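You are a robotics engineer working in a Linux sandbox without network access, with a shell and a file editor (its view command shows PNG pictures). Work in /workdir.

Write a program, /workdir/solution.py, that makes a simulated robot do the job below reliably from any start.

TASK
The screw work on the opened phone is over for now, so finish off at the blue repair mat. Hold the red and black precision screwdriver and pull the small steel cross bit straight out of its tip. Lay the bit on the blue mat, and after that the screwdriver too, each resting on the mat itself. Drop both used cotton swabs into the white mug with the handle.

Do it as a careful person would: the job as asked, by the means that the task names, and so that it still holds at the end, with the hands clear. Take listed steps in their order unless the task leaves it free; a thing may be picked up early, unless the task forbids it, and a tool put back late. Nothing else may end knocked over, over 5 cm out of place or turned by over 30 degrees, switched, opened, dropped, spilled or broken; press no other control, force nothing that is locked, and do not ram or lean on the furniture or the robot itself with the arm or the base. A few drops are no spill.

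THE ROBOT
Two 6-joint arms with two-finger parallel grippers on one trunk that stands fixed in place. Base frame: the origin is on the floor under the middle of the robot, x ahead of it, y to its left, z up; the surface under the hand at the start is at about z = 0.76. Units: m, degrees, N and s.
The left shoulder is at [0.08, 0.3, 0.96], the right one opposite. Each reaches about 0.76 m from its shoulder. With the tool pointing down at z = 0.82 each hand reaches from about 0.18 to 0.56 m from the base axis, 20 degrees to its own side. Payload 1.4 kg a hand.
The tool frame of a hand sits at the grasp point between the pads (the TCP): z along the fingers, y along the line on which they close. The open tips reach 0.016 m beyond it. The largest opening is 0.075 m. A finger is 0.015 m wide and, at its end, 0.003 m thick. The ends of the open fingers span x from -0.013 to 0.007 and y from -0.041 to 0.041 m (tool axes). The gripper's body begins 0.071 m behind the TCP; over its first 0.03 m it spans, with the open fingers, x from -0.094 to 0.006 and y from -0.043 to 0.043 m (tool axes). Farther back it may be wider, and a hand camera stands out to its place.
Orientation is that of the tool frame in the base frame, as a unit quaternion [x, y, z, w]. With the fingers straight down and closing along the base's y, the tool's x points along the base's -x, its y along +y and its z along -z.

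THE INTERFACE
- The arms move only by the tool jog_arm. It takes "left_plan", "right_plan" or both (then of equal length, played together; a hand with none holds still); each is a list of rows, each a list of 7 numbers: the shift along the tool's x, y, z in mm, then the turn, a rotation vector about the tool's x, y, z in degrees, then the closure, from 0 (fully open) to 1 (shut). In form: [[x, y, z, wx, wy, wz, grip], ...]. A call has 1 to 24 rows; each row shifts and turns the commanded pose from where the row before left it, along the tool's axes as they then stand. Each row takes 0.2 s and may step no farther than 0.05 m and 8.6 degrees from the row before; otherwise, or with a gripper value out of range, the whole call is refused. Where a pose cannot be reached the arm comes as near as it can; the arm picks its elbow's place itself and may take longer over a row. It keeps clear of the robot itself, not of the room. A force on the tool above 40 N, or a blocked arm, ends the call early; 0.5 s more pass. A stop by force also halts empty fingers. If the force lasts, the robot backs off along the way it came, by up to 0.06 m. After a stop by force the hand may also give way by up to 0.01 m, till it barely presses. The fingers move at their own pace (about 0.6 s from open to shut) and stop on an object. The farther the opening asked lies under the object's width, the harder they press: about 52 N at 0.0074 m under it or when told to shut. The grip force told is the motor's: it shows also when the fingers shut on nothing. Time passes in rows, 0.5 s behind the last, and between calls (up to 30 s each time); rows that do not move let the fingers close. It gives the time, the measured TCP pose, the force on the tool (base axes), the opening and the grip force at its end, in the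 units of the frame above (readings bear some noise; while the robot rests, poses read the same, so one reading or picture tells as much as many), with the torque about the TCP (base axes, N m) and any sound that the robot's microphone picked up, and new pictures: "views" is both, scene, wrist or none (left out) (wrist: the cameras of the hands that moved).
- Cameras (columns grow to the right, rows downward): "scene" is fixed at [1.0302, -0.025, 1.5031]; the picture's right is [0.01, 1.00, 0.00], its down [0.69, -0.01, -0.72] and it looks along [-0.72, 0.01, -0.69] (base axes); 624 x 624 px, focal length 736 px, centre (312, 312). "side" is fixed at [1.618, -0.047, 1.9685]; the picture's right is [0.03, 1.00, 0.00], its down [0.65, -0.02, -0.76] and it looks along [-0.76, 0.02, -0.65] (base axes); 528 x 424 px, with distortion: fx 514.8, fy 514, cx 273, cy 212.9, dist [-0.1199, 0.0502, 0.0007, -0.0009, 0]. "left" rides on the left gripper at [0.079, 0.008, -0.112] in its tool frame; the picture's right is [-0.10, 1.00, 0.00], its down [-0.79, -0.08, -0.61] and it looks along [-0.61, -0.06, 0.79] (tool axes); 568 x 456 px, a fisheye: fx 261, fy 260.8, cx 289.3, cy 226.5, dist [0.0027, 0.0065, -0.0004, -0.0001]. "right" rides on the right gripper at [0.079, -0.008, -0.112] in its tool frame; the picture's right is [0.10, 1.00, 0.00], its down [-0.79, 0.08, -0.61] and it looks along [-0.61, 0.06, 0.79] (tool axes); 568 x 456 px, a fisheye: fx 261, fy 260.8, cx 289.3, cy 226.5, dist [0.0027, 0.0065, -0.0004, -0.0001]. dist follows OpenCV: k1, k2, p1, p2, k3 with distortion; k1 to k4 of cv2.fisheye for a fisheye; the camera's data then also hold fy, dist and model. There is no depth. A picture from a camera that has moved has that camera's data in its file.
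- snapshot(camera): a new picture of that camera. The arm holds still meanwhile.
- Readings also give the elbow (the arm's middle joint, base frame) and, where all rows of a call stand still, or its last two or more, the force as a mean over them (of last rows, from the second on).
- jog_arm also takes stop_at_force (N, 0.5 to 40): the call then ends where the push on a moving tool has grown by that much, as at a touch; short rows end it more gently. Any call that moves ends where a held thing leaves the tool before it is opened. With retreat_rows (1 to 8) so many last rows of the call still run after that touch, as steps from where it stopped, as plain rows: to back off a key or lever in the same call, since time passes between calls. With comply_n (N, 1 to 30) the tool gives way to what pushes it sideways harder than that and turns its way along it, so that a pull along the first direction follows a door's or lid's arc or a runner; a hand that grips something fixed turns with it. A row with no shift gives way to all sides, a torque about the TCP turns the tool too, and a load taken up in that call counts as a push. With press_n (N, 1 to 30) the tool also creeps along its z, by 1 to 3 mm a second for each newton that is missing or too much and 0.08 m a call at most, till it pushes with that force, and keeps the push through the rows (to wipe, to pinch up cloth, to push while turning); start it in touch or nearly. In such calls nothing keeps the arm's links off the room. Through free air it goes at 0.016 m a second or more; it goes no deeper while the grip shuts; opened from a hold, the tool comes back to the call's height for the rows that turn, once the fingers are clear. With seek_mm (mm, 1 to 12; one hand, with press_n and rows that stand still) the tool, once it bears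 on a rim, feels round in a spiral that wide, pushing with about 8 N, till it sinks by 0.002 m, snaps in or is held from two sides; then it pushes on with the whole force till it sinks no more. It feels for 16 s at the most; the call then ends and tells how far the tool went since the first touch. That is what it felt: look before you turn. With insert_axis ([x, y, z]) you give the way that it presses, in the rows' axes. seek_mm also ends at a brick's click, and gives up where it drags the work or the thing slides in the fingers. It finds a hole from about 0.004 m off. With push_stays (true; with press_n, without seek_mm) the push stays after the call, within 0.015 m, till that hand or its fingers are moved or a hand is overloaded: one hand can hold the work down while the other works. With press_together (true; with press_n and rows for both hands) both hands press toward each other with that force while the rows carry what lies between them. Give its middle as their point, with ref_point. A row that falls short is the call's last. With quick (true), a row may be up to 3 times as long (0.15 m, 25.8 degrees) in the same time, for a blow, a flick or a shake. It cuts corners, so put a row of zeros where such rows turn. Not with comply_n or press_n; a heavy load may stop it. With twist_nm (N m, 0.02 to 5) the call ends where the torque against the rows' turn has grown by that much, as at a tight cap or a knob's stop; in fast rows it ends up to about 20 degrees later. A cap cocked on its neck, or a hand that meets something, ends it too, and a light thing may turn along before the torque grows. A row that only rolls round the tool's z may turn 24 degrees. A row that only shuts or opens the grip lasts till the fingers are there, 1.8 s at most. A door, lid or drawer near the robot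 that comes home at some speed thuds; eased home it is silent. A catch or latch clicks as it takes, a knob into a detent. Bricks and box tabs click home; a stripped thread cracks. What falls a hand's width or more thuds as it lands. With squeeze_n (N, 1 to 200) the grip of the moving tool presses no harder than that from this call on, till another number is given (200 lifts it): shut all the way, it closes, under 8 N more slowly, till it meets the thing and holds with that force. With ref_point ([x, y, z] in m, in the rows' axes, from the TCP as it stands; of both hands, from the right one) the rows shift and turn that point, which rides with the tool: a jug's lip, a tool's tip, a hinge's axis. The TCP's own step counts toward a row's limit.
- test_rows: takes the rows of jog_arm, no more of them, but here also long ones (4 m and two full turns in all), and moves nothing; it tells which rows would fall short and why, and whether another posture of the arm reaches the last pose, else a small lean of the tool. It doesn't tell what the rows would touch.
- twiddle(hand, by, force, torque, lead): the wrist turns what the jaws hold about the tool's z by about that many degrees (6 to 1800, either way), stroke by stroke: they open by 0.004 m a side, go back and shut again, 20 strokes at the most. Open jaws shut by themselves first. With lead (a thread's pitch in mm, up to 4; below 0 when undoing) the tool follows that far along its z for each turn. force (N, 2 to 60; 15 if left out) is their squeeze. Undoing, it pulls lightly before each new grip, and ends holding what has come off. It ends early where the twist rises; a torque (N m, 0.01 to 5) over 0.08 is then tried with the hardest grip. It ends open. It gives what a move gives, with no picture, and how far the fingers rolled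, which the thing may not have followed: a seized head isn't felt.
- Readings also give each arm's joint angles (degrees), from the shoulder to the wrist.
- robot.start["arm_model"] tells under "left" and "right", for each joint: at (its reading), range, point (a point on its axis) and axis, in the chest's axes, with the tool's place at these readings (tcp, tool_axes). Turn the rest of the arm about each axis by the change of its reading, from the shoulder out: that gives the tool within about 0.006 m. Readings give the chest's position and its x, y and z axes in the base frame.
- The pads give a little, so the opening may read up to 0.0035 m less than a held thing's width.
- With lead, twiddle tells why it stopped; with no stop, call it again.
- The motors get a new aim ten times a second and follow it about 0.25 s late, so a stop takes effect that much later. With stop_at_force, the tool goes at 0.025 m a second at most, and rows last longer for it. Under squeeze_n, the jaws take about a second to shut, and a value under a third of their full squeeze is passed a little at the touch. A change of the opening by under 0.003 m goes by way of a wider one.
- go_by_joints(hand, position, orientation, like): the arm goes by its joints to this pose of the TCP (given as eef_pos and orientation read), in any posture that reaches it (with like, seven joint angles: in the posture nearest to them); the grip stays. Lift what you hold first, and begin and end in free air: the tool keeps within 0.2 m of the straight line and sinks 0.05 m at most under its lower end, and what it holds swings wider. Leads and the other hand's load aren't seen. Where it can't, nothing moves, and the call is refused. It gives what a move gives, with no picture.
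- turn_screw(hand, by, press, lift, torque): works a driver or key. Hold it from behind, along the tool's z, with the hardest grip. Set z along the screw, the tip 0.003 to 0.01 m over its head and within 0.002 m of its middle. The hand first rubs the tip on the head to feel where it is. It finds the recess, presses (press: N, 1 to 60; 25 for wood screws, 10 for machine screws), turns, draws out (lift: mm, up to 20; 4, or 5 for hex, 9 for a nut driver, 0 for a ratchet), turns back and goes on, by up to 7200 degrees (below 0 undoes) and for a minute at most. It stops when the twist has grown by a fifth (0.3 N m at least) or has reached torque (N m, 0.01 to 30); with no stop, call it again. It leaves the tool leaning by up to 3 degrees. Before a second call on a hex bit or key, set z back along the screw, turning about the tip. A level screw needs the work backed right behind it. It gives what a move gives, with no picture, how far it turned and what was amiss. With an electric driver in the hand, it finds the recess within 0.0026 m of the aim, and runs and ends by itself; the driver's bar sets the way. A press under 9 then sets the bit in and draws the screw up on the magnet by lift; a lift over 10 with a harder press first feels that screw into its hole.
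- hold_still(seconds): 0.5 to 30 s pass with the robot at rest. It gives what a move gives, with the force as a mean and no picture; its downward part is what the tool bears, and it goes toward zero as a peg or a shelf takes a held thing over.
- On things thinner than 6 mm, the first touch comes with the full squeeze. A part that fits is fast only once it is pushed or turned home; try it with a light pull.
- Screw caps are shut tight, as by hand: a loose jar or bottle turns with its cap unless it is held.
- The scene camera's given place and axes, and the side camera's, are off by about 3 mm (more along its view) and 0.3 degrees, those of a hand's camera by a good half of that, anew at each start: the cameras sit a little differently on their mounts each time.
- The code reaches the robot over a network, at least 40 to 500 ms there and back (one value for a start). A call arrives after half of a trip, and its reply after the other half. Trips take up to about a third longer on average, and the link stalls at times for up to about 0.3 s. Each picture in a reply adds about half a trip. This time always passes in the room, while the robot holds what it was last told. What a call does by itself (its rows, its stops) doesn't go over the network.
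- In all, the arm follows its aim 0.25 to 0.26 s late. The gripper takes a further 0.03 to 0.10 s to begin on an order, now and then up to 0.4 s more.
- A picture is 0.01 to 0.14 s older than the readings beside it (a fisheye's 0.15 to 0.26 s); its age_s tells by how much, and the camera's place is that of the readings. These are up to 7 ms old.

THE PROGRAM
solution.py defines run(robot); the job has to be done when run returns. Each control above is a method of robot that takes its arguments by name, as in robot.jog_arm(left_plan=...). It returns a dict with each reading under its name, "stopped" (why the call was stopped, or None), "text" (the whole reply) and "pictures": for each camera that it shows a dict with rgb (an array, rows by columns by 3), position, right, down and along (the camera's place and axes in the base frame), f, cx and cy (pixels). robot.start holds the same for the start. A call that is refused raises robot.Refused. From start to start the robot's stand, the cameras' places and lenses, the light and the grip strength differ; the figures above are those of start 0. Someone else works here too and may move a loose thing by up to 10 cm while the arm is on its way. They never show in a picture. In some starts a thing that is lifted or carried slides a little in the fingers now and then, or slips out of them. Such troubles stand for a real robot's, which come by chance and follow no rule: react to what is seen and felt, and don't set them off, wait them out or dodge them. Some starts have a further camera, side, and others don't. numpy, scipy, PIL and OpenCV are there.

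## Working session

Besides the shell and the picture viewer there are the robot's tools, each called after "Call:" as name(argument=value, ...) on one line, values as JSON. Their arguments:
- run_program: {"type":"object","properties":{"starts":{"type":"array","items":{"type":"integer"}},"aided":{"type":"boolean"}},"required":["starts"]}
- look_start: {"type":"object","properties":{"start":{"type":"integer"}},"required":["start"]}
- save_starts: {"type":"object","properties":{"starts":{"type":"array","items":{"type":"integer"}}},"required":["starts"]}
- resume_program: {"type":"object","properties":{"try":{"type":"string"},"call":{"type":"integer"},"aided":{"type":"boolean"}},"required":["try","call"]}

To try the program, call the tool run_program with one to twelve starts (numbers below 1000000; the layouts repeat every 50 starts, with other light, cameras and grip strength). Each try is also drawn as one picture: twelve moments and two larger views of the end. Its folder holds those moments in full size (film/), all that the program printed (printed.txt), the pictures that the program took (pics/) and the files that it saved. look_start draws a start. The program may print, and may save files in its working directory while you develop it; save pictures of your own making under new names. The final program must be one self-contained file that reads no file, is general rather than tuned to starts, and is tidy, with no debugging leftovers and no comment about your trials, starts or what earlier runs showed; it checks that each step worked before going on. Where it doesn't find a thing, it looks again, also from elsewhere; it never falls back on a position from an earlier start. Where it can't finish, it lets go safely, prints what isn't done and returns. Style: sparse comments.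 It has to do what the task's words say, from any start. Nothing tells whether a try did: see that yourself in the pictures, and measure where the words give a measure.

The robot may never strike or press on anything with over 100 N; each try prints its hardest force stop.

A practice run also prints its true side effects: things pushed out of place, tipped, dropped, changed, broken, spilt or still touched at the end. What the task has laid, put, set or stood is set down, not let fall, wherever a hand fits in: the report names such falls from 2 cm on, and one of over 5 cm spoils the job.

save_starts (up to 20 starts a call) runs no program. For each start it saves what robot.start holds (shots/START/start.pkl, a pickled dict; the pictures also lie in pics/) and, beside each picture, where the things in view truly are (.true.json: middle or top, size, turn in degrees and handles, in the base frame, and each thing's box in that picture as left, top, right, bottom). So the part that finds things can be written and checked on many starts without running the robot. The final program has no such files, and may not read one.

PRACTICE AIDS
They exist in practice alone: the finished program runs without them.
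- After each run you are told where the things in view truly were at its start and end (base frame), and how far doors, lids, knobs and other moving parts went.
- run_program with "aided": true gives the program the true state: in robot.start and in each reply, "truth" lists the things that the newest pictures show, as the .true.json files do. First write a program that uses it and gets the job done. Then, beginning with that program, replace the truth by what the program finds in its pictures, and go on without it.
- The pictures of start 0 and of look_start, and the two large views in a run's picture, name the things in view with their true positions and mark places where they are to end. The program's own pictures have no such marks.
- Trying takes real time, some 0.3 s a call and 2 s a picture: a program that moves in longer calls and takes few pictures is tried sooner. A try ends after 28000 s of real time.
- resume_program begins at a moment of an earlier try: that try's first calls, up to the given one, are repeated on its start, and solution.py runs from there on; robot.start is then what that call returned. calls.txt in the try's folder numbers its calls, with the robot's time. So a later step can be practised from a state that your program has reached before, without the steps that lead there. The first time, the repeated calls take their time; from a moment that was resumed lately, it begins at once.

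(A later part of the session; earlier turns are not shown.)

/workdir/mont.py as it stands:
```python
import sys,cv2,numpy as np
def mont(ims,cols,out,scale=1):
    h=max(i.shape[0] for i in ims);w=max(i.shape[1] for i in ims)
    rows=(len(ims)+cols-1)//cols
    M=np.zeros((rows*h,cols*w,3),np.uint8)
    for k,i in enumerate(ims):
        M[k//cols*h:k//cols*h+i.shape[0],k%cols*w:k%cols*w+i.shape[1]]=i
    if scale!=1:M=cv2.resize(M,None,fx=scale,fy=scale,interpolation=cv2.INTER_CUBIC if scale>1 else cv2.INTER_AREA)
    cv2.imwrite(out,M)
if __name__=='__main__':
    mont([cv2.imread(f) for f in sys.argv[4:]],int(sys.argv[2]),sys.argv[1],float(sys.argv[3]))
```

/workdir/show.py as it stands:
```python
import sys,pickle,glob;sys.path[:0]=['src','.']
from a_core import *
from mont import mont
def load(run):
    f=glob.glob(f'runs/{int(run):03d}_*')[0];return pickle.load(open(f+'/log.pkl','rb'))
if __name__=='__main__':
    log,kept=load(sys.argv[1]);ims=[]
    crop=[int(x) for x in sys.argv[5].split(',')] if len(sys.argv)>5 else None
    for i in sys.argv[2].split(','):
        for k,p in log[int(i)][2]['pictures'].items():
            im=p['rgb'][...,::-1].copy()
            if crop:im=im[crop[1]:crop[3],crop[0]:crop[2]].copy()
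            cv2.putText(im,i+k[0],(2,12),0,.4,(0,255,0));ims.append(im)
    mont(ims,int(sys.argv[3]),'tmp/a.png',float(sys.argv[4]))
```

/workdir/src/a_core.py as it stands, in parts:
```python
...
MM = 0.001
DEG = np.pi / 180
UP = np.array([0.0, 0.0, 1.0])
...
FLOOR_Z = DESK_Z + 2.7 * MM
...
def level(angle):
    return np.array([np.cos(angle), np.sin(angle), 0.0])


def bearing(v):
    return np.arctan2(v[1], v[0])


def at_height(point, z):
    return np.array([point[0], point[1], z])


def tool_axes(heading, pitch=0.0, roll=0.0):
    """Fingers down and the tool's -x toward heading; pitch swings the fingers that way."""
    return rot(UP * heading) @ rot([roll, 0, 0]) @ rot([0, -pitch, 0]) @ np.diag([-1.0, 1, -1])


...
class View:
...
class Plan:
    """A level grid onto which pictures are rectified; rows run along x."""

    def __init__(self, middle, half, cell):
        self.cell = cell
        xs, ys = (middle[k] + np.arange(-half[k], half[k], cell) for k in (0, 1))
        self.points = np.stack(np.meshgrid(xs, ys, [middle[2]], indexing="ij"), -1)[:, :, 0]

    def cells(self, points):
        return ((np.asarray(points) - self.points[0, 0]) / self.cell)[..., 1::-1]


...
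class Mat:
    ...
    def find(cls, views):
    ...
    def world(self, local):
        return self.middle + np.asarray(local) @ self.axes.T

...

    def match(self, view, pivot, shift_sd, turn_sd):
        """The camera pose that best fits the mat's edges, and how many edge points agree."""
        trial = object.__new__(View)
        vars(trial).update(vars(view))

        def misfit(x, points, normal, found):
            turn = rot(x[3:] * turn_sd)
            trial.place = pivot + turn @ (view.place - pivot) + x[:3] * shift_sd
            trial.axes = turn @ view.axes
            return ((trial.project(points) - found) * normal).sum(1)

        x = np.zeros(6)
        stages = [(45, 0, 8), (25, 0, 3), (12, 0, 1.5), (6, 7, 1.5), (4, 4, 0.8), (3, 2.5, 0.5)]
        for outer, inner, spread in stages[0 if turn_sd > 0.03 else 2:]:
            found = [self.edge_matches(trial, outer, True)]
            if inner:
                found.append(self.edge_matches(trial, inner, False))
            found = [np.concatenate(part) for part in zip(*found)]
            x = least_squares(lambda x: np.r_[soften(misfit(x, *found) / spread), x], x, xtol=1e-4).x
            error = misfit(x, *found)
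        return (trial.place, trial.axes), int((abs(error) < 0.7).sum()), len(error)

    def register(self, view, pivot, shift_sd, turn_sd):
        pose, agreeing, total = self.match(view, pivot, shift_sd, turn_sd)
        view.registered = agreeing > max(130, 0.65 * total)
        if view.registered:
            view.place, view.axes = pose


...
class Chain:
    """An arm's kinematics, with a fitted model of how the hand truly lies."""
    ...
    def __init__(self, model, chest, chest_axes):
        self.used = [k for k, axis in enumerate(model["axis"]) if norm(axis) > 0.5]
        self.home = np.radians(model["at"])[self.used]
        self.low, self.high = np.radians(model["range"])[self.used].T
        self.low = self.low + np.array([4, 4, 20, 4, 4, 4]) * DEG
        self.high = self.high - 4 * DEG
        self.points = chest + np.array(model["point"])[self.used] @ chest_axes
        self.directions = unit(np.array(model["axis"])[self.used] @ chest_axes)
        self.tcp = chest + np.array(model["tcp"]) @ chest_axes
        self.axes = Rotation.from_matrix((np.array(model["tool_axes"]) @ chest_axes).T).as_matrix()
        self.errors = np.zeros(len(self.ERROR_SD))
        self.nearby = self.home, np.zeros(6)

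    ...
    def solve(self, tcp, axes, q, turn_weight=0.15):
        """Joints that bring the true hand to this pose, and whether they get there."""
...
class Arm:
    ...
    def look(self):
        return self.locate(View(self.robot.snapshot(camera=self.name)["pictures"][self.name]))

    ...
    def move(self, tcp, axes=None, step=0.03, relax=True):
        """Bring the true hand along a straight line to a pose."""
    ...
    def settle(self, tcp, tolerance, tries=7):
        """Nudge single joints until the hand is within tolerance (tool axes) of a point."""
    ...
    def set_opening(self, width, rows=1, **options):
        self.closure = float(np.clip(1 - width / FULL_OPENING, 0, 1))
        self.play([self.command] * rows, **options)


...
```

```bash
cd /workdir && python3 - <<'E'
from show import *
log,kept=load(5)
for i in (19,20):
    print(np.round(log[i][1]['right_plan'],1).tolist()); print(log[i][2]['text'])
E
ls runs/005_start11/film
```

```text
[[0.0, 0.0, 0.0, 0.0, 0.0, 0.0, 1.0]]
clock: 30.3
left_eef_pos: [0.449, 0.2148, 0.8366]
left_orientation: [0.228, 0.973, 0.012, -0.016]
left_contact_force: [-2.2, 1.5, -0.6]
left_mean force: [-2.4, 0.74, -0.31]
left_wrist_torque: [-0.02, 0.03, -0.05]
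left_opening: 0.0298
left_grip_force: 0.0
left_joint angles: [14.2, 45.1, 0.0, 75.1, 61.7, 91.3, -12.2]
left_elbow: [0.2599, 0.2493, 1.147]
right_eef_pos: [0.3204, -0.1714, 0.7854]
right_orientation: [0.672, 0.737, 0.07, 0.022]
right_contact_force: [2.5, 1.8, 0.0]
right_mean force: [1.66, 0.72, -0.21]
right_wrist_torque: [-0.06, 0.04, 0.0]
right_opening: 0.0154
right_grip_force: 34.0
right_joint angles: [16.6, 14.2, 0.0, 140.4, 17.2, 88.0, 101.5]
right_elbow: [0.1408, -0.276, 1.216]
right joints allow a turn about the tool's z of: [10.0, -230.0]
chest position: [0.0002, -0.0001, 0.9601]
chest axes: [[1.0, 0.0, 0.0], [0.0, 1.0, 0.0], [0.0, 0.0, 1.0]]
[[2.9, 5.7, -8.5, -0.9, -0.2, -0.0, 1.0], [0.6, 1.1, -6.7, 0.2, -0.5, 0.1, 1.0], [0.5, 1.1, -6.8, 0.2, -0.5, 0.1, 1.0], [0.4, 1.1, -6.8, 0.2, -0.5, 0.1, 1.0], [0.2, 0.4, -2.7, 0.1, -0.2, 0.0, 1.0], [0.0, 0.1, -0.7, 0.0, -0.1, 0.0, 1.0], [0.0, 0.0, 0.0, 0.0, 0.0, 0.0, 1.0], [-2.3, -3.3, 4.6, 0.8, -0.0, 0.1, 1.0]]
clock: 32.5
left_eef_pos: [0.4492, 0.215, 0.8367]
left_orientation: [0.228, 0.973, 0.012, -0.016]
left_contact_force: [0.5, 0.5, 0.7]
left_wrist_torque: [0.0, 0.0, 0.04]
left_opening: 0.0298
left_grip_force: 0.0
left_joint angles: [14.2, 45.0, 0.0, 75.1, 61.7, 91.3, -12.2]
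left_elbow: [0.2599, 0.2493, 1.147]
right_eef_pos: [0.3207, -0.1691, 0.8135]
right_orientation: [0.673, 0.737, 0.053, 0.027]
right_contact_force: [-0.2, -0.6, -1.2]
right_wrist_torque: [0.01, 0.0, 0.01]
right_opening: 0.0
right_grip_force: 40.7
right_joint angles: [18.0, 9.5, 0.0, 136.6, 27.1, 89.8, 102.9]
right_elbow: [0.1199, -0.28, 1.22]
right joints allow a turn about the tool's z of: [10.0, -230.0]
chest position: [0.0002, -0.0001, 0.9601]
chest axes: [[1.0, 0.0, 0.0], [0.0, 1.0, 0.0], [0.0, 0.0, 1.0]]
stopped in row 8 (right hand): the held thing left the tool; the commanded pose is now the measured one
00_0s.png
01_7s.png
02_7s.png
03_13s.png
04_13s.png
05_21s.png
06_21s.png
07_27s.png
08_27s.png
09_32s.png
10_32s.png
11_33s.png
```

View /workdir/runs/005_start11/film.png

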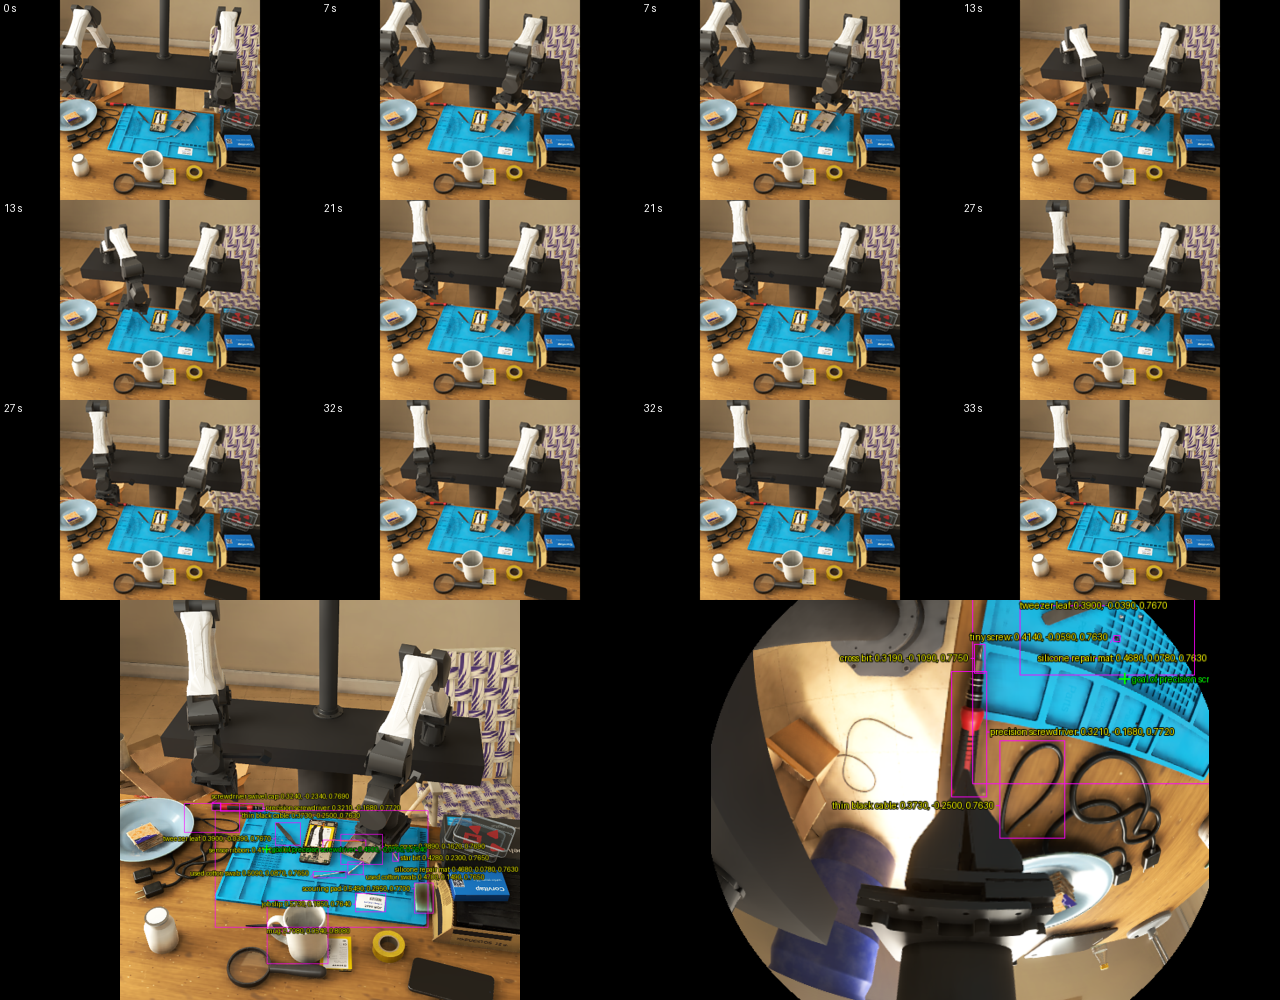

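```bash
cd /workdir && python3 - <<'E'
s=open('src/a_core.py').read()
s=s.replace("self.low = self.low + np.array([4, 4, 20, 4, 4, 4]) * DEG","self.low = self.low + np.array([4, 4, 45, 4, 4, 4]) * DEG  # keep the elbow bent")
s=s.replace('''    def match(self, view, pivot, shift_sd, turn_sd):''','''    def match(self, view, pivot, shift_sd, turn_sd, wide=False):''')
s=s.replace("stages[0 if turn_sd > 0.03 else 2:]","stages[0 if wide else 2:]")
s=s.replace('''        pose, agreeing, total = self.match(view, pivot, shift_sd, turn_sd)
''','''        matches = [self.match(view, pivot, shift_sd, turn_sd, wide) for wide in (False, True)]
        pose, agreeing, total = max(matches, key=lambda match: match[1])
''')
open('src/a_core.py','w').write(s)
E
cat > tmp/t2.py <<'E'
import sys;sys.path[:0]=['.']
from show import *
np.set_printoptions(precision=0,suppress=True,linewidth=200)
log,kept=load(5)
rd=dict(log[0][2])
C={n:Chain(rd['arm_model'][n],np.array(rd['chest position']),np.array(rd['chest axes'])) for n in ('left','right')}
def ik(n,p,A):
    q,ok=C[n].solve(np.array(p),A,C[n].home);return (q/DEG if ok else None)
for m in [(0.368,0.028),(0.368,0.078),(0.418,0.028),(0.418,0.078),(0.468,0.078)]:
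    print(m)
    W=lambda x,y,z:np.array([m[0]+x*MM,m[1]+y*MM,z])
    for pit in (0,10,20,30):
        print(' A',pit,ik('left',W(41,9,.778),tool_axes(-69*DEG,pit*DEG)),' B',ik('left',W(45,43,.778),tool_axes(-33*DEG,pit*DEG)))
    for ex in (0,70):
      p=W(240+ex,-3,.885);h=bearing(p-[.06,.3,0])
      print(' mug',ex,[(pit,ik('left',p,tool_axes(h,pit*DEG))) for pit in (50,65,80,90)])
    B=W(20,-60,.808);RA=tool_axes(-15*DEG,0,40*DEG);LA=tool_axes(-15*DEG,15*DEG,-45*DEG)
    print(' pull',ik('right',B-RA@[.0695,0,.0075],RA),ik('left',B,LA))
E
python3 tmp/t2.py
```

```text
(0.368, 0.028)
 A 0 [ 40.  56.  69.  55.  90. -29.]  B [33. 54. 73. 53. 90. -0.]
 A 10 [ 38.  47.  84.  40.  85. -31.]  B [33. 44. 90. 36. 90. -0.]
 A 20 [ 36.  41.  97.  26.  79. -31.]  B [ 33.  37. 104.  19.  90.  -0.]
 A 30 [ 34.  36. 108.  11.  73. -32.]  B [ 33.  32. 117.   2.  90.  -0.]
 mug 0 [(50, array([27., 47., 72., 11., 90., -0.])), (65, array([ 27.,  42.,  92., -20.,  90.,  -0.])), (80, array([ 27.,  45., 104., -49.,  90.,  -0.])), (90, array([ 27.,  50., 107., -67.,  90.,  -0.]))]
 mug 70 [(50, None), (65, array([24., 56., 67., -8., 90., -0.])), (80, array([ 24.,  55.,  82., -37.,  90.,  -0.])), (90, array([ 24.,  59.,  86., -55.,  90.,  -0.]))]
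 pull [18. 42. 99. 16. 57. 40.] [ 31.  40. 106.   2.  54.  33.]
(0.368, 0.078)
 A 0 [ 35.  49.  82.  49.  90. -34.]  B [28. 48. 84. 48. 90. -6.]
 A 10 [ 33.  42.  94.  36.  84. -36.]  B [27. 40. 98. 32. 89. -6.]
 A 20 [ 30.  36. 105.  23.  78. -37.]  B [ 27.  33. 111.  16.  88.  -6.]
 A 30 [ 27.  32. 115.  10.  71. -38.]  B [ 26.  28. 123.  -1.  87.  -6.]
 mug 0 [(50, array([22., 42., 80.,  7., 90., -0.])), (65, array([ 22.,  38.,  99., -23.,  90.,  -0.])), (80, array([ 22.,  41., 110., -52.,  90.,  -0.])), (90, array([ 22.,  47., 113., -70.,  90.,  -0.]))]
 mug 70 [(50, array([20., 61., 47., 22., 90., -0.])), (65, array([ 20.,  51.,  75., -12.,  90.,  -0.])), (80, array([ 20.,  52.,  89., -41.,  90.,  -0.])), (90, array([ 20.,  56.,  93., -59.,  90.,  -0.]))]
 pull [24. 44. 94. 14. 60. 46.] [ 25.  37. 111.   4.  51.  26.]
(0.418, 0.028)
 A 0 None  B [30. 65. 50. 65. 90. -3.]
 A 10 [ 34.  57.  66.  49.  84. -34.]  B [30. 53. 73. 44. 89. -3.]
 A 20 [ 32.  49.  82.  33.  78. -35.]  B [29. 45. 90. 26. 89. -3.]
 A 30 [ 30.  43.  94.  18.  72. -35.]  B [ 29.  39. 104.   7.  88.  -3.]
 mug 0 [(50, None), (65, array([ 25.,  51.,  75., -12.,  90.,  -0.])), (80, array([ 25.,  52.,  89., -41.,  90.,  -0.])), (90, array([ 25.,  56.,  93., -59.,  90.,  -0.]))]
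 mug 70 [(50, None), (65, None), (80, array([ 22.,  66.,  61., -27.,  90.,  -0.])), (90, array([ 22.,  68.,  66., -45.,  90.,  -0.]))]
 pull [16. 51. 81. 25. 57. 38.] [28. 48. 90. 11. 52. 29.]
(0.418, 0.078)
 A 0 [ 31.  59.  63.  58.  90. -38.]  B [25. 58. 64. 58. 90. -8.]
 A 10 [ 29.  51.  78.  44.  84. -39.]  B [24. 48. 82. 40. 88. -9.]
 A 20 [ 27.  44.  90.  31.  77. -40.]  B [24. 41. 97. 22. 87. -9.]
 A 30 [ 24.  40. 101.  17.  69. -41.]  B [ 23.  35. 110.   5.  85.  -9.]
 mug 0 [(50, array([21., 54., 59., 17., 90., -0.])), (65, array([ 21.,  47.,  83., -15.,  90.,  -0.])), (80, array([ 21.,  49.,  96., -44.,  90.,  -0.])), (90, array([ 21.,  53.,  99., -62.,  90.,  -0.]))]
 mug 70 [(50, None), (65, array([19., 64., 51.,  0., 90., -0.])), (80, array([ 19.,  61.,  70., -31.,  90.,  -0.])), (90, array([ 19.,  64.,  75., -49.,  90.,  -0.]))]
 pull [22. 54. 76. 24. 59. 44.] [22. 45. 96. 13. 50. 23.]
(0.468, 0.078)
 A 0 None  B None
 A 10 [ 27.  62.  56.  55.  83. -42.]  B [ 22.  59.  61.  50.  88. -11.]
 A 20 [ 24.  54.  72.  40.  76. -43.]  B [ 21.  50.  81.  30.  86. -11.]
 A 30 [ 22.  48.  84.  26.  68. -43.]  B [ 20.  43.  96.  12.  84. -11.]
 mug 0 [(50, None), (65, array([19., 58., 62., -5., 90., -0.])), (80, array([ 19.,  57.,  78., -35.,  90.,  -0.])), (90, array([ 19.,  61.,  82., -53.,  90.,  -0.]))]
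 mug 70 [(50, None), (65, None), (80, None), (90, array([ 17.,  77.,  48., -35.,  90.,  -0.]))]
 pull [20. 67. 50. 38. 58. 42.] [20. 54. 78. 24. 49. 20.]
```

```bash
cd /workdir && cat > dev/e5.py <<'E'


def run(robot):
    readings = dict(robot.start)
    scene = View(readings['pictures']['scene']); mat = Mat.find([scene])
    L, R = (Arm(robot, n, readings, mat) for n in ('left', 'right'))
    for a in (L, R): a.move(a.pose()[0] + 0.06*UP)
    L.move(mat.world([.0, .13, .17]), tool_axes(-25*DEG, 15*DEG)); L.look()
    L.closure = 0.6
    L.move(mat.world([-.02, .135, .07]), tool_axes(-25*DEG, 15*DEG)); L.look()
    R.closure = 0.5
    R.move(mat.world([-.04, -.13, .09]), tool_axes(10*DEG, 10*DEG)); R.look()
    try:
        d = mat.axes @ level(92.7*DEG); c = mat.world([-.141, -.244, 0]); g = c - 0.015*d
        A = tool_axes(bearing(-d))
        R.move(at_height(g, .83), A); R.look()
        R.move(at_height(g, .805), A, step=.01); R.look()
        R.settle(at_height(g, .805), np.array([2, 1.5, 3])*MM)
        R.move(at_height(g, .7775), A, step=.008); R.look()
        R.settle(at_height(g, .7775), np.array([2, 1, 1.2])*MM)
        R.set_opening(0, squeeze_n=40); R.look()
        R.move(at_height(g, .81), A, step=.01); R.look()
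        B = mat.world([.02, -.08, .04])
        RA = tool_axes(-15*DEG, 0, 40*DEG); tip = RA[:, 0]
        R.move(mat.world([-.02, -.14, .05]), tool_axes(-15*DEG, 0, 20*DEG)); R.look()
        R.move(B - RA @ [.0695, 0, .0045], RA); R.look()
        p, RA = R.pose(); B = p + RA @ [.0695, 0, .0035]
        LA = tool_axes(-15*DEG, 15*DEG, -45*DEG)
        G = B + .011*tip - LA @ [0, 0, .011]
        L.closure = 1 - 22/75
        L.move(G - LA[:, 2]*.06, LA); L.look(); R.look()
        L.move(G - LA[:, 2]*.018, LA, step=.012); L.look(); R.look()
        L.settle(G - LA[:, 2]*.018, np.array([.7, .7, 1.5])*MM)
        L.move(G, LA, step=.006)
        L.settle(G, np.array([.5, .5, 1])*MM); L.look(); R.look()
        p, RA = R.pose(); B = p + RA @ [.0695, 0, .0035]
        G = B + .011*tip - LA @ [0, 0, .011]
        L.settle(G, np.array([.5, .5, 1])*MM)
        L.set_opening(0, squeeze_n=30); L.look(); R.look()
        robot.snapshot(camera='scene')
        L.move(L.pose()[0] + .025*tip, step=.004); L.look(); R.look()
        LA = tool_axes(-15*DEG, 15*DEG)
        P = mat.world([.03, .13, 0])
        L.move(at_height(P, .81), LA); L.look()
        L.move(at_height(P, FLOOR_Z+.0175), LA, step=.008); L.settle(at_height(P, FLOOR_Z+.0175), np.array([4, 4, 1.])*MM); L.look()
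        L.set_opening(.012)
        L.move(at_height(P, .82), LA, step=.01); L.look()
        P = mat.world([.0, -.135, 0]); RA = tool_axes(10*DEG)
        R.move(at_height(P, .81), RA); R.look()
        P = mat.world([.03, -.135, 0])
        R.move(at_height(P, .80), RA); R.look()
        R.move(at_height(P, FLOOR_Z+.019), RA, step=.008); R.look()
        R.set_opening(.03)
        R.move(at_height(P, .83), RA, step=.01); R.look()
        robot.snapshot(camera='scene')
    except Trouble as t:
        print(t); R.look(); L.look()
    R.move(mat.world([-.05, -.25, .14]), tool_axes(0))
    for c, h, slide in (((41, 9), -69, 0), ((13, 64), -33, .03)):
        try:
            A = tool_axes(h*DEG, 20*DEG)
            P = mat.world([c[0]*MM, c[1]*MM, 0]); corner = A @ [.0056, 0, .016]
            G = at_height(P, FLOOR_Z) - corner
            L.closure = 1 - 16/75
            L.move(G + .05*UP, A); L.look()
            L.move(G + .015*UP, A, step=.012); L.look()
            L.settle(G + .015*UP, np.array([2, 1., 2])*MM)
            L.move(G - .001*UP, A, step=.006); L.look()
            L.set_opening(0, squeeze_n=15); L.look()
            if slide:
                L.move(G + .001*UP + slide*level(h*DEG), A, step=.006); L.look()
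            L.move(L.pose()[0] + .035*UP, A, step=.012); L.look()
            M = mat.world([.24, -.003, 0]); hh = bearing(M - L.shoulder)
            L.move(at_height(M - .1*level(hh), .91), tool_axes(hh, 45*DEG)); L.look()
            A = tool_axes(hh, 80*DEG)
            L.move(at_height(M - .011*level(hh), .91), A); L.look()
            robot.snapshot(camera='scene')
            L.move(at_height(M - .011*level(hh), .89), A, step=.01); L.look()
            L.set_opening(.015, rows=3); L.look()
            L.move(at_height(M - .1*level(hh), .92), tool_axes(hh, 45*DEG))
        except Trouble as t:
            print(t); L.look()
    robot.snapshot(camera='scene')
E
cat src/a_core.py dev/e5.py dev/logwrap.py > solution.py
```

```text
(no output)
```

Call:
run_program(starts=[0,2], aided=true)

```text
start 0: the program ran to its end; ended at 103 s after 74 calls; force stops 0; side effects: none; picture: runs/007_start0/film.png
truly, at the start (base frame, m): precision screwdriver middle [0.277, -0.216, 0.772], turned 10.0 degrees; silicone repair mat middle [0.418, 0.028, 0.763], turned -90.0 degrees; used cotton swab middle [0.459, 0.037, 0.765], turned -69.0 degrees; mug middle [0.658, 0.004, 0.808], turned -90.0 degrees; used cotton swab middle [0.42, 0.099, 0.765], turned 147.0 degrees; pry pick middle [0.36, 0.348, 0.855], turned -80.0 degrees; foam pad case lid middle [0.378, 0.345, 0.851], turned to -0.0 degrees (shut 0.0, open 170.0); black foam pad middle [0.378, 0.345, 0.837], turned -109.0 degrees; foam pad case middle [0.378, 0.345, 0.84], turned -109.0 degrees; pry pick case lid middle [0.382, 0.361, 0.873], turned to -0.0 degrees (shut 0.0, open 170.0); plastic spacer frame middle [0.395, 0.338, 0.857], turned -100.0 degrees; pry pick case middle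 [0.382, 0.361, 0.862], turned -109.0 degrees; pry pick middle [0.365, 0.387, 0.855], turned 60.0 degrees; multimeter box lid middle [0.348, 0.389, 0.83], turned to -0.0 degrees (shut 0.0, open 150.0); black extension lead middle [0.451, -0.278, 0.765]; pry pick middle [0.412, 0.389, 0.855], turned -10.0 degrees
truly, at the end (base frame, m): precision screwdriver middle [0.344, -0.156, 0.773], turned -131.0 degrees; silicone repair mat middle [0.418, 0.028, 0.763], turned -90.0 degrees; used cotton swab middle [0.652, 0.024, 0.786], turned -26.0 degrees; mug middle [0.655, 0.01, 0.808], turned -90.0 degrees; used cotton swab middle [0.55, 0.077, 0.767], turned -23.0 degrees; screwdriver swivel cap middle [0.389, -0.205, 0.776], turned to -4.1 degrees (shut 0.0, open 360.0); thin black cable middle [0.323, -0.3, 0.763]; black extension lead middle [0.451, -0.278, 0.765]; job slip middle [0.523, 0.135, 0.764], its own corners [[0.503, 0.165, 0.763], [0.502, 0.105, 0.763], [0.542, 0.105, 0.763], [0.543, 0.165, 0.763]], 100% lying open; new battery middle [0.659, 0.088, 0.762], turned -83.0 degrees; cross bit middle [0.305, -0.112, 0.77], turned -131.0 degrees; spudger middle [0.614, -0.038, 0.762], turned -81.0 degrees; tweezer leaf middle [0.34, -0.089, 0.767], turned to 3.2 degrees (shut 3.0, open 0.0); bent tweezers middle [0.345, -0.081, 0.763], turned 41.0 degrees; insulating tape middle [0.635, 0.18, 0.769], turned -90.0 degrees; new battery plug middle [0.697, 0.114, 0.767], turned to 80.0 degrees (shut 0.0, open 80.0)
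truly, parts that move: foam pad case lid turns from 0 (shut) to 170 (open) degrees: -0 at the start, -0 to -0 on the way, -0 at the end; pry pick case lid turns from 0 (shut) to 170 (open) degrees: -0 at the start, -0 to -0 on the way, -0 at the end; multimeter box lid turns from 0 (shut) to 150 (open) degrees: -0 at the start, -0 to -0 on the way, -0 at the end; tweezer leaf turns from 3 (shut) to 0 (open) degrees: 3.2 at the start, 3.2 to 3.2 on the way, 3.2 at the end; screwdriver swivel cap turns from 0 (shut) to 360 (open) degrees: 0 at the start, -4.1 to 0 on the way, -4.1 at the end; new battery plug turns from 0 (shut) to 80 (open) degrees: 80 at the start, 80 to 80 on the way, 80 at the end
the right arm stopped: stopped in row 14 (right hand): the held thing left the tool; the commanded pose is now the measured one

start 2: the program ran to its end; ended at 160 s after 107 calls; force stops 0; side effects: none; picture: runs/007_start2/film.png
truly, at the start (base frame, m): precision screwdriver middle [0.227, -0.216, 0.772], turned 10.0 degrees; silicone repair mat middle [0.368, 0.028, 0.763], turned -90.0 degrees; used cotton swab middle [0.409, 0.037, 0.765], turned -69.0 degrees; mug middle [0.608, 0.004, 0.808], turned -90.0 degrees; used cotton swab middle [0.37, 0.099, 0.765], turned 147.0 degrees; plastic spacer frame middle [0.345, 0.338, 0.857], turned -100.0 degrees; foam pad case lid middle [0.328, 0.345, 0.851], turned to -0.0 degrees (shut 0.0, open 170.0); pry pick case lid middle [0.332, 0.361, 0.873], turned to -0.0 degrees (shut 0.0, open 170.0); pry pick case middle [0.332, 0.361, 0.862], turned -109.0 degrees; solder paste box middle [0.437, 0.351, 0.815], turned -81.0 degrees; black foam pad middle [0.328, 0.345, 0.837], turned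 -109.0 degrees; foam pad case middle [0.328, 0.345, 0.84], turned -109.0 degrees; pry pick middle [0.362, 0.389, 0.855], turned -10.0 degrees; pry pick middle [0.31, 0.348, 0.855], turned -80.0 degrees; pry pick middle [0.315, 0.387, 0.855], turned 60.0 degrees; black extension lead middle [0.401, -0.278, 0.765]
truly, at the end (base frame, m): precision screwdriver middle [0.383, -0.11, 0.772], turned 94.0 degrees; silicone repair mat middle [0.368, 0.028, 0.763], turned -90.0 degrees; used cotton swab middle [0.608, 0.023, 0.786], turned -27.0 degrees; mug middle [0.608, 0.004, 0.808], turned -90.0 degrees; used cotton swab middle [0.61, 0.026, 0.788], turned 152.0 degrees; thin black cable middle [0.273, -0.3, 0.763]; black extension lead middle [0.401, -0.278, 0.765]; job slip middle [0.473, 0.135, 0.764], its own corners [[0.453, 0.165, 0.763], [0.452, 0.105, 0.763], [0.492, 0.105, 0.763], [0.493, 0.165, 0.763]], 100% lying open; new battery middle [0.612, 0.08, 0.762], turned -82.0 degrees; tweezer leaf middle [0.29, -0.089, 0.767], turned to 3.2 degrees (shut 3.0, open 0.0); spudger middle [0.564, -0.038, 0.762], turned -81.0 degrees; bent tweezers middle [0.295, -0.081, 0.763], turned 41.0 degrees; insulating tape middle [0.585, 0.18, 0.769], turned -90.0 degrees; new battery plug middle [0.649, 0.107, 0.767], turned to 80.0 degrees (shut 0.0, open 80.0); cross bit middle [0.406, 0.155, 0.765], turned 77.0 degrees; screwdriver swivel cap middle [0.448, -0.097, 0.775], turned to 0.5 degrees (shut 0.0, open 360.0)
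truly, parts that move: foam pad case lid turns from 0 (shut) to 170 (open) degrees: -0 at the start, -0 to -0 on the way, -0 at the end; pry pick case lid turns from 0 (shut) to 170 (open) degrees: -0 at the start, -0 to -0 on the way, -0 at the end; multimeter box lid turns from 0 (shut) to 150 (open) degrees: -0 at the start, -0 to -0 on the way, -0 at the end; tweezer leaf turns from 3 (shut) to 0 (open) degrees: 3.2 at the start, 3.2 to 3.2 on the way, 3.2 at the end; screwdriver swivel cap turns from 0 (shut) to 360 (open) degrees: 0 at the start, 0 to 0.5 on the way, 0.5 at the end; battery plug turns from 0 (shut) to 80 (open) degrees: -0 at the start, -0 to -0 on the way, -0 at the end; new battery plug turns from 0 (shut) to 80 (open) degrees: 80 at the start, 80 to 80 on the way, 80 at the end
```

```bash
cd /workdir; cut -c1-150 runs/007_start0/dbg.txt
```

```text
[1] move left [0.308 0.302 0.946] err [0.5 0.3 0.5] F [0.9, 0.8, 0.4] op 0.0749 t 2.4
[2] move right [ 0.399 -0.298  0.943] err [1.6 0.6 0.3] F [5.8, 1.1, 1.8] op 0.0749 t 4.5
[3] move left [0.419 0.159 0.936] err [ 1.1 -0.9 -1.8] F [1.5, -0.1, 0.3] op 0.0749 t 7.4
[4] look left True tcp [0.4189 0.1601 0.9324] jump [-1.1  2.  -1.9] [0.5 0.4 0.1] mount [-1.7  0.5 -0.7] 1
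[5] move left [0.399 0.164 0.836] err [-1.3 -0.1 -3.1] F [-0.5, -0.3, -0.7] op 0.0304 t 9.9
[6] look left True tcp [0.397  0.165  0.8342] jump [-0.7  1.1  1.3] [0.1 0.1 0.1] mount [-2.1  0.2 -0.1] 2
[7] move right [ 0.379 -0.101  0.856] err [ 1.1 -0.1 -0.7] F [2.1, 1.5, -0.1] op 0.038 t 13.3
[8] look right True tcp [ 0.3803 -0.1047  0.855 ] jump [ 0.2 -3.5 -0.3] [-0.3  0.6  0. ] mount [-0.6 -0.   0.7] 2
[9] move right [ 0.279 -0.23   0.83 ] err [-0.1  0.5 -0.6] F [0.0, -0.5, -0.6] op 0.038 t 18.7
[10] look right True tcp [ 0.2797 -0.2327  0.8301] jump [ 1.1 -3.2  0.7] [ 0.3 -0.4 -0. ] mount [-0.6 -0.   0.7] 2
[11] move right [ 0.279 -0.23   0.805] err [-1.8 -0.7 -1. ] F [3.1, 0.6, -1.2] op 0.038 t 21.2
[12] look right True tcp [ 0.2771 -0.2302  0.8032] jump [ 0.1  0.5 -0.8] [-0.3 -0.2  0.1] mount [-0.6 -0.   0.7] 2
[13] settle right [ 0.1  1.6 -1.8] -> [-0.3 -0.2 -0.3] in 1
[14] move right [ 0.279 -0.23   0.778] err [-3.  -0.7 -0.5] F [-1.5, 0.1, -0.6] op 0.038 t 25.0
[15] look right True tcp [ 0.2762 -0.2309  0.776 ] jump [ 0.5 -0.2 -1. ] [ 0.2 -0.2  0. ] mount [-0.6 -0.   0.7] 2
[16] settle right [ 0.8  2.5 -1.5] -> [ 0.5 -0.4  1.1] in 1
[17] grip right (0,) {'squeeze_n': 40} 0.0152 35.0
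[18] look right True tcp [ 0.2791 -0.2303  0.7781] jump [ 0.3 -0.2 -0. ] [ 0.3 -0.1  0. ] mount [-0.6 -0.   0.7] 2
[19] move right [ 0.279 -0.23   0.81 ] err [ 1.  -0.1  0.7] F [0.4, -0.2, 1.6] op 0.0152 t 31.0
[20] look right True tcp [ 0.2793 -0.2301  0.8116] jump [-0.4 -0.   0.9] [-0.6  0.2 -0.1] mount [-0.6 -0.   0.7] 2
[22] look right True tcp [ 0.3782 -0.1294  0.8119] jump [ 0.4  0.3 -0.7] [-0.4  0.2  0.1] mount [-0.6 -0.   0.7] 2
[23] look left True tcp [0.397  0.1648 0.8347] jump [-0.  -0.4  0.2] [-0.  0. -0.] mount [-2.1  0.2 -0. ] 3
[24] move right [ 0.369 -0.221  0.906] err [-0.5  0.8  2.4] F [2.6, -0.1, 1.4] op 0.0 t 38.0
[25] move left [0.46  0.038 0.83 ] err [-1.1  0.  -3.6] F [3.8, -2.5, -0.1] op 0.0163 t 41.4
[26] look left True tcp [0.4591 0.0397 0.8246] jump [ 0.2  1.4 -1.5] [0.5 0.2 0.1] mount [-2.2  0.2  0.1] 4
[27] move left [0.46  0.038 0.795] err [-1.7  2.1 -5. ] F [0.0, -0.8, -1.5] op 0.0163 t 43.8
[28] look left True tcp [0.4576 0.0401 0.7894] jump [-0.7 -0.2 -0.2] [ 0.   0.1 -0.1] mount [-2.2  0.3  0.1] 5
[32] settle left [-4.2  1.5 -4.1] -> [-0.2  0.2 -1.4] in 4
[33] move left [0.46  0.038 0.779] err [-2.   1.   2.6] F [-4.6, 3.4, 2.4] op 0.0163 t 51.1
[34] look left True tcp [0.4583 0.0395 0.782 ] jump [0.3 0.3 0.8] [-0.2 -0.  -0. ] mount [-2.2  0.3  0.1] 5
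[35] grip left (0,) {'squeeze_n': 15} 0.0011 33.0
[36] look left True tcp [0.4607 0.0439 0.782 ] jump [ 0.4  7.1 -0.2] [-0.   0.1  0.2] mount [-2.2  0.3  0.1] 5
[37] move left [0.461 0.044 0.817] err [ 2.  -0.8  1.4] F [-5.9, 3.5, 0.7] op 0.0011 t 55.3
[38] look left True tcp [0.4619 0.0358 0.8188] jump [-0.8 -7.4  0.4] [ 0.3 -0.3 -0.1] mount [-2.2  0.3  0.1] 5
[39] move left [0.568 0.068 0.91 ] err [-3.  -1.3 -1.5] F [3.1, -1.7, 0.9] op 0.0011 t 59.1
[40] look left True tcp [0.5636 0.0628 0.9101] jump [-1.5 -3.5  1.6] [-0.3 -0.3 -0.4] mount [-2.2  0.3  0.1] 5
[41] move left [0.649 0.031 0.91 ] err [-1.4 -0.8 -4.5] F [-0.1, 0.0, 0.2] op 0.0011 t 62.6
[42] look left False tcp [0.6476 0.0298 0.9055] jump [0. 0. 0.] [0. 0. 0.] mount [-2.2  0.3  0.1] 5
[44] move left [0.649 0.031 0.89 ] err [-1.   0.  -6.2] F [-5.3, 3.6, 0.5] op 0.0011 t 64.9
[45] look left False tcp [0.648  0.0306 0.8838] jump [0. 0. 0.] [0. 0. 0.] mount [-2.2  0.3  0.1] 5
[46] grip left (0.015,) {'rows': 3} 0.0152 0.0
[47] look left False tcp [0.6485 0.0299 0.885 ] jump [0. 0. 0.] [0. 0. 0.] mount [-2.2  0.3  0.1] 5
[48] move left [0.568 0.068 0.92 ] err [-0.7 -0.4 -1.8] F [-4.0, 1.8, -1.0] op 0.0152 t 70.1
[49] move left [0.432 0.093 0.83 ] err [-2.8  2.5 -5.4] F [-0.5, 0.6, -0.6] op 0.0152 t 72.8
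[50] look left True tcp [0.4303 0.0961 0.8234] jump [ 1.3  0.5 -0.8] [0.1 0.1 0.2] mount [-2.2  0.3  0.1] 5
[51] move left [0.432 0.093 0.795] err [-2.5  1.5 -4.5] F [0.4, -1.7, 0.0] op 0.0152 t 75.1
[52] look left True tcp [0.4297 0.0943 0.7894] jump [ 0.4 -0.3 -0.8] [-0.   0.1 -0.1] mount [-2.2  0.3  0.1] 5
[55] settle left [-4.   0.2 -4.1] -> [ 0.2 -0.7  0.2] in 3
[56] move left [0.432 0.093 0.779] err [-2.3  1.2  2.8] F [-2.9, 1.5, 3.9] op 0.0152 t 81.3
[57] look left True tcp [0.4293 0.0938 0.7817] jump [-0.2 -0.5  0.3] [-0.  0. -0.] mount [-2.2  0.3  0.1] 5
[58] grip left (0,) {'squeeze_n': 15} 0.0008 52.0
[59] look left True tcp [0.4322 0.0926 0.7817] jump [ 0.6  0.5 -0.1] [-0.1 -0.   0.1] mount [-2.2  0.3  0.1] 5
[60] move left [0.457 0.077 0.781] err [-11.4   7.    2.5] F [-4.8, 2.7, 0.9] op 0.0008 t 86.0
[61] look left True tcp [0.4425 0.0868 0.7831] jump [-3.1  3.1 -0.1] [0.5 0.7 0.1] mount [-2.2  0.3  0.1] 5
[62] move left [0.443 0.087 0.818] err [-1.5  0.7 -2.3] F [-0.4, 0.9, 0.0] op 0.0008 t 88.4
[63] look left True tcp [0.4438 0.0853 0.8161] jump [ 2.8 -2.2  0.2] [-0.4 -0.7 -0.1] mount [-2.2  0.3  0.1] 5
[64] move left [0.568 0.068 0.91 ] err [-0.  -1.8 -3.7] F [3.3, -2.2, -0.1] op 0.0008 t 91.4
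[65] look left True tcp [0.5662 0.0636 0.9071] jump [-1.9 -2.2  0.9] [-0.  -0.1 -0.2] mount [-2.2  0.3  0.1] 5
[66] move left [0.649 0.031 0.91 ] err [ 1.7 -1.   7.2] F [1.0, -0.5, 1.8] op 0.0008 t 95.0
[67] look left False tcp [0.6507 0.0296 0.9172] jump [0. 0. 0.] [0. 0. 0.] mount [-2.2  0.3  0.1] 5
[69] move left [0.649 0.031 0.89 ] err [ 0.6 -1.1  4. ] F [0.2, -0.2, 0.0] op 0.0008 t 97.5
[70] look left False tcp [0.6496 0.0295 0.894 ] jump [0. 0. 0.] [0. 0. 0.] mount [-2.2  0.3  0.1] 5
[71] grip left (0.015,) {'rows': 3} 0.0148 0.1
[72] look left False tcp [0.6489 0.0293 0.893 ] jump [0. 0. 0.] [0. 0. 0.] mount [-2.2  0.3  0.1] 5
[73] move left [0.568 0.068 0.92 ] err [ 0.3 -2.   0.2] F [1.8, 0.5, 0.4] op 0.0148 t 102.9
[74] cpu 4.179882545
[74] NOTE 21 stopped in row 14 (right hand): the held thing left the tool; the commanded pose is now the measured one
[74] NOTE 71 heard: thud
```

```bash
cd /workdir && python3 show.py 7 20,22,26,34,38,40,42,45,47,63,70,72 4 0.68
```

```text
(no output)
```

View /workdir/tmp/a.png

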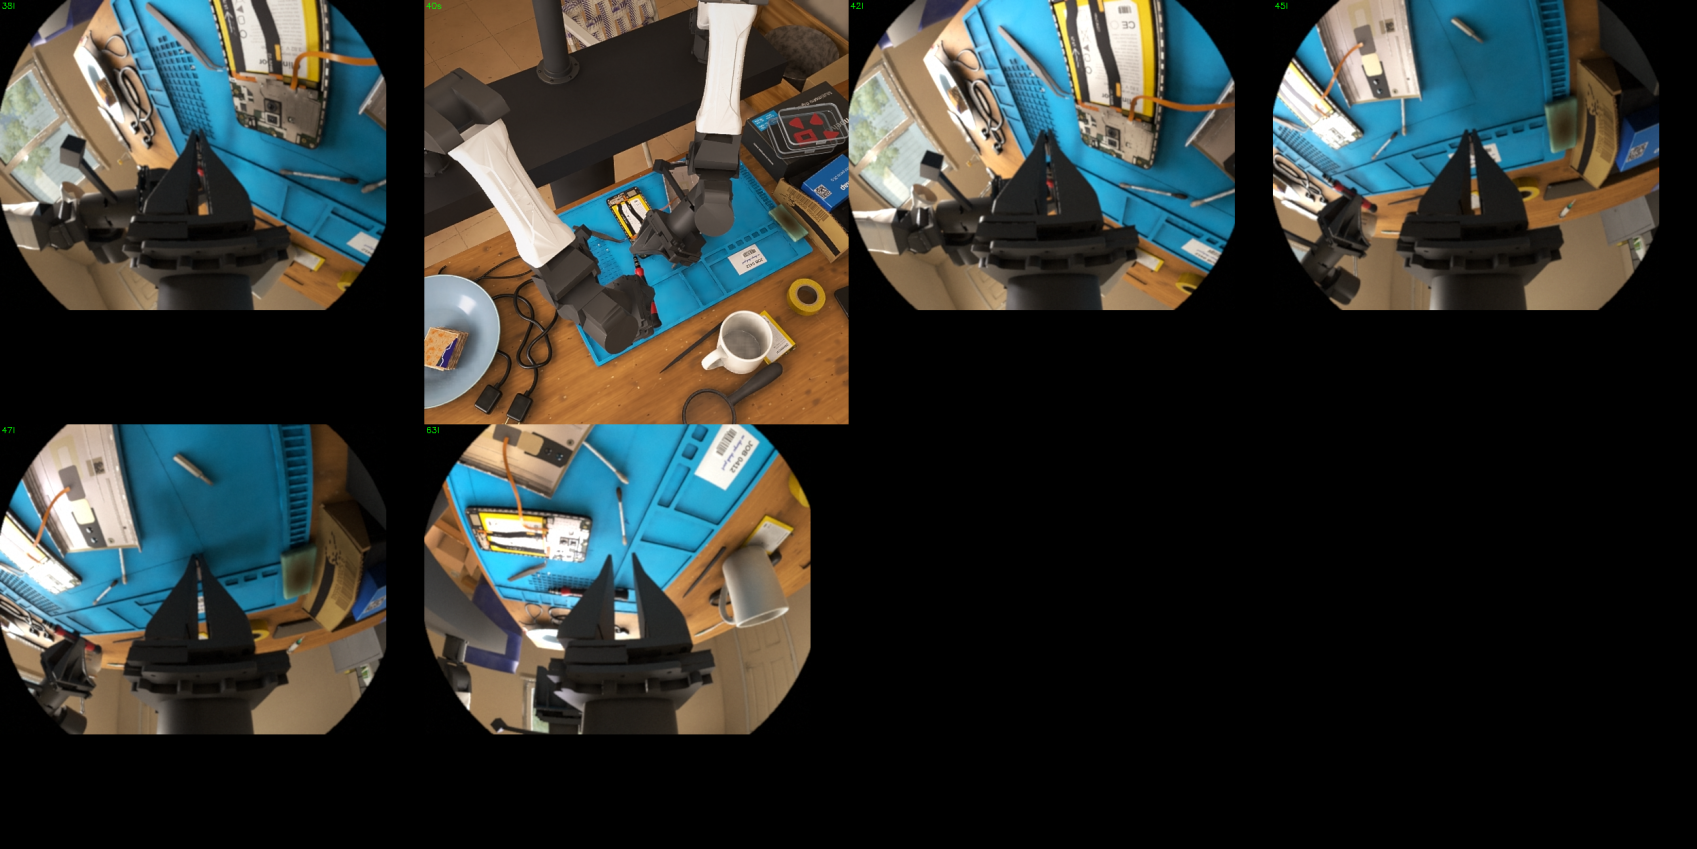

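```bash
cd /workdir && python3 - <<'E'
s=open('show.py').read()
s=s.replace("f=glob.glob(f'runs/{int(run):03d}_*')[0]","a,_,b=str(run).partition(':');f=glob.glob(f'runs/{int(a):03d}_start'+(b or '*'))[0]")
open('show.py','w').write(s)
E
python3 show.py 7:0 20,22,26,34,38,40,42,45,47,63,70,72 4 0.68
```

```text
(no output)
```

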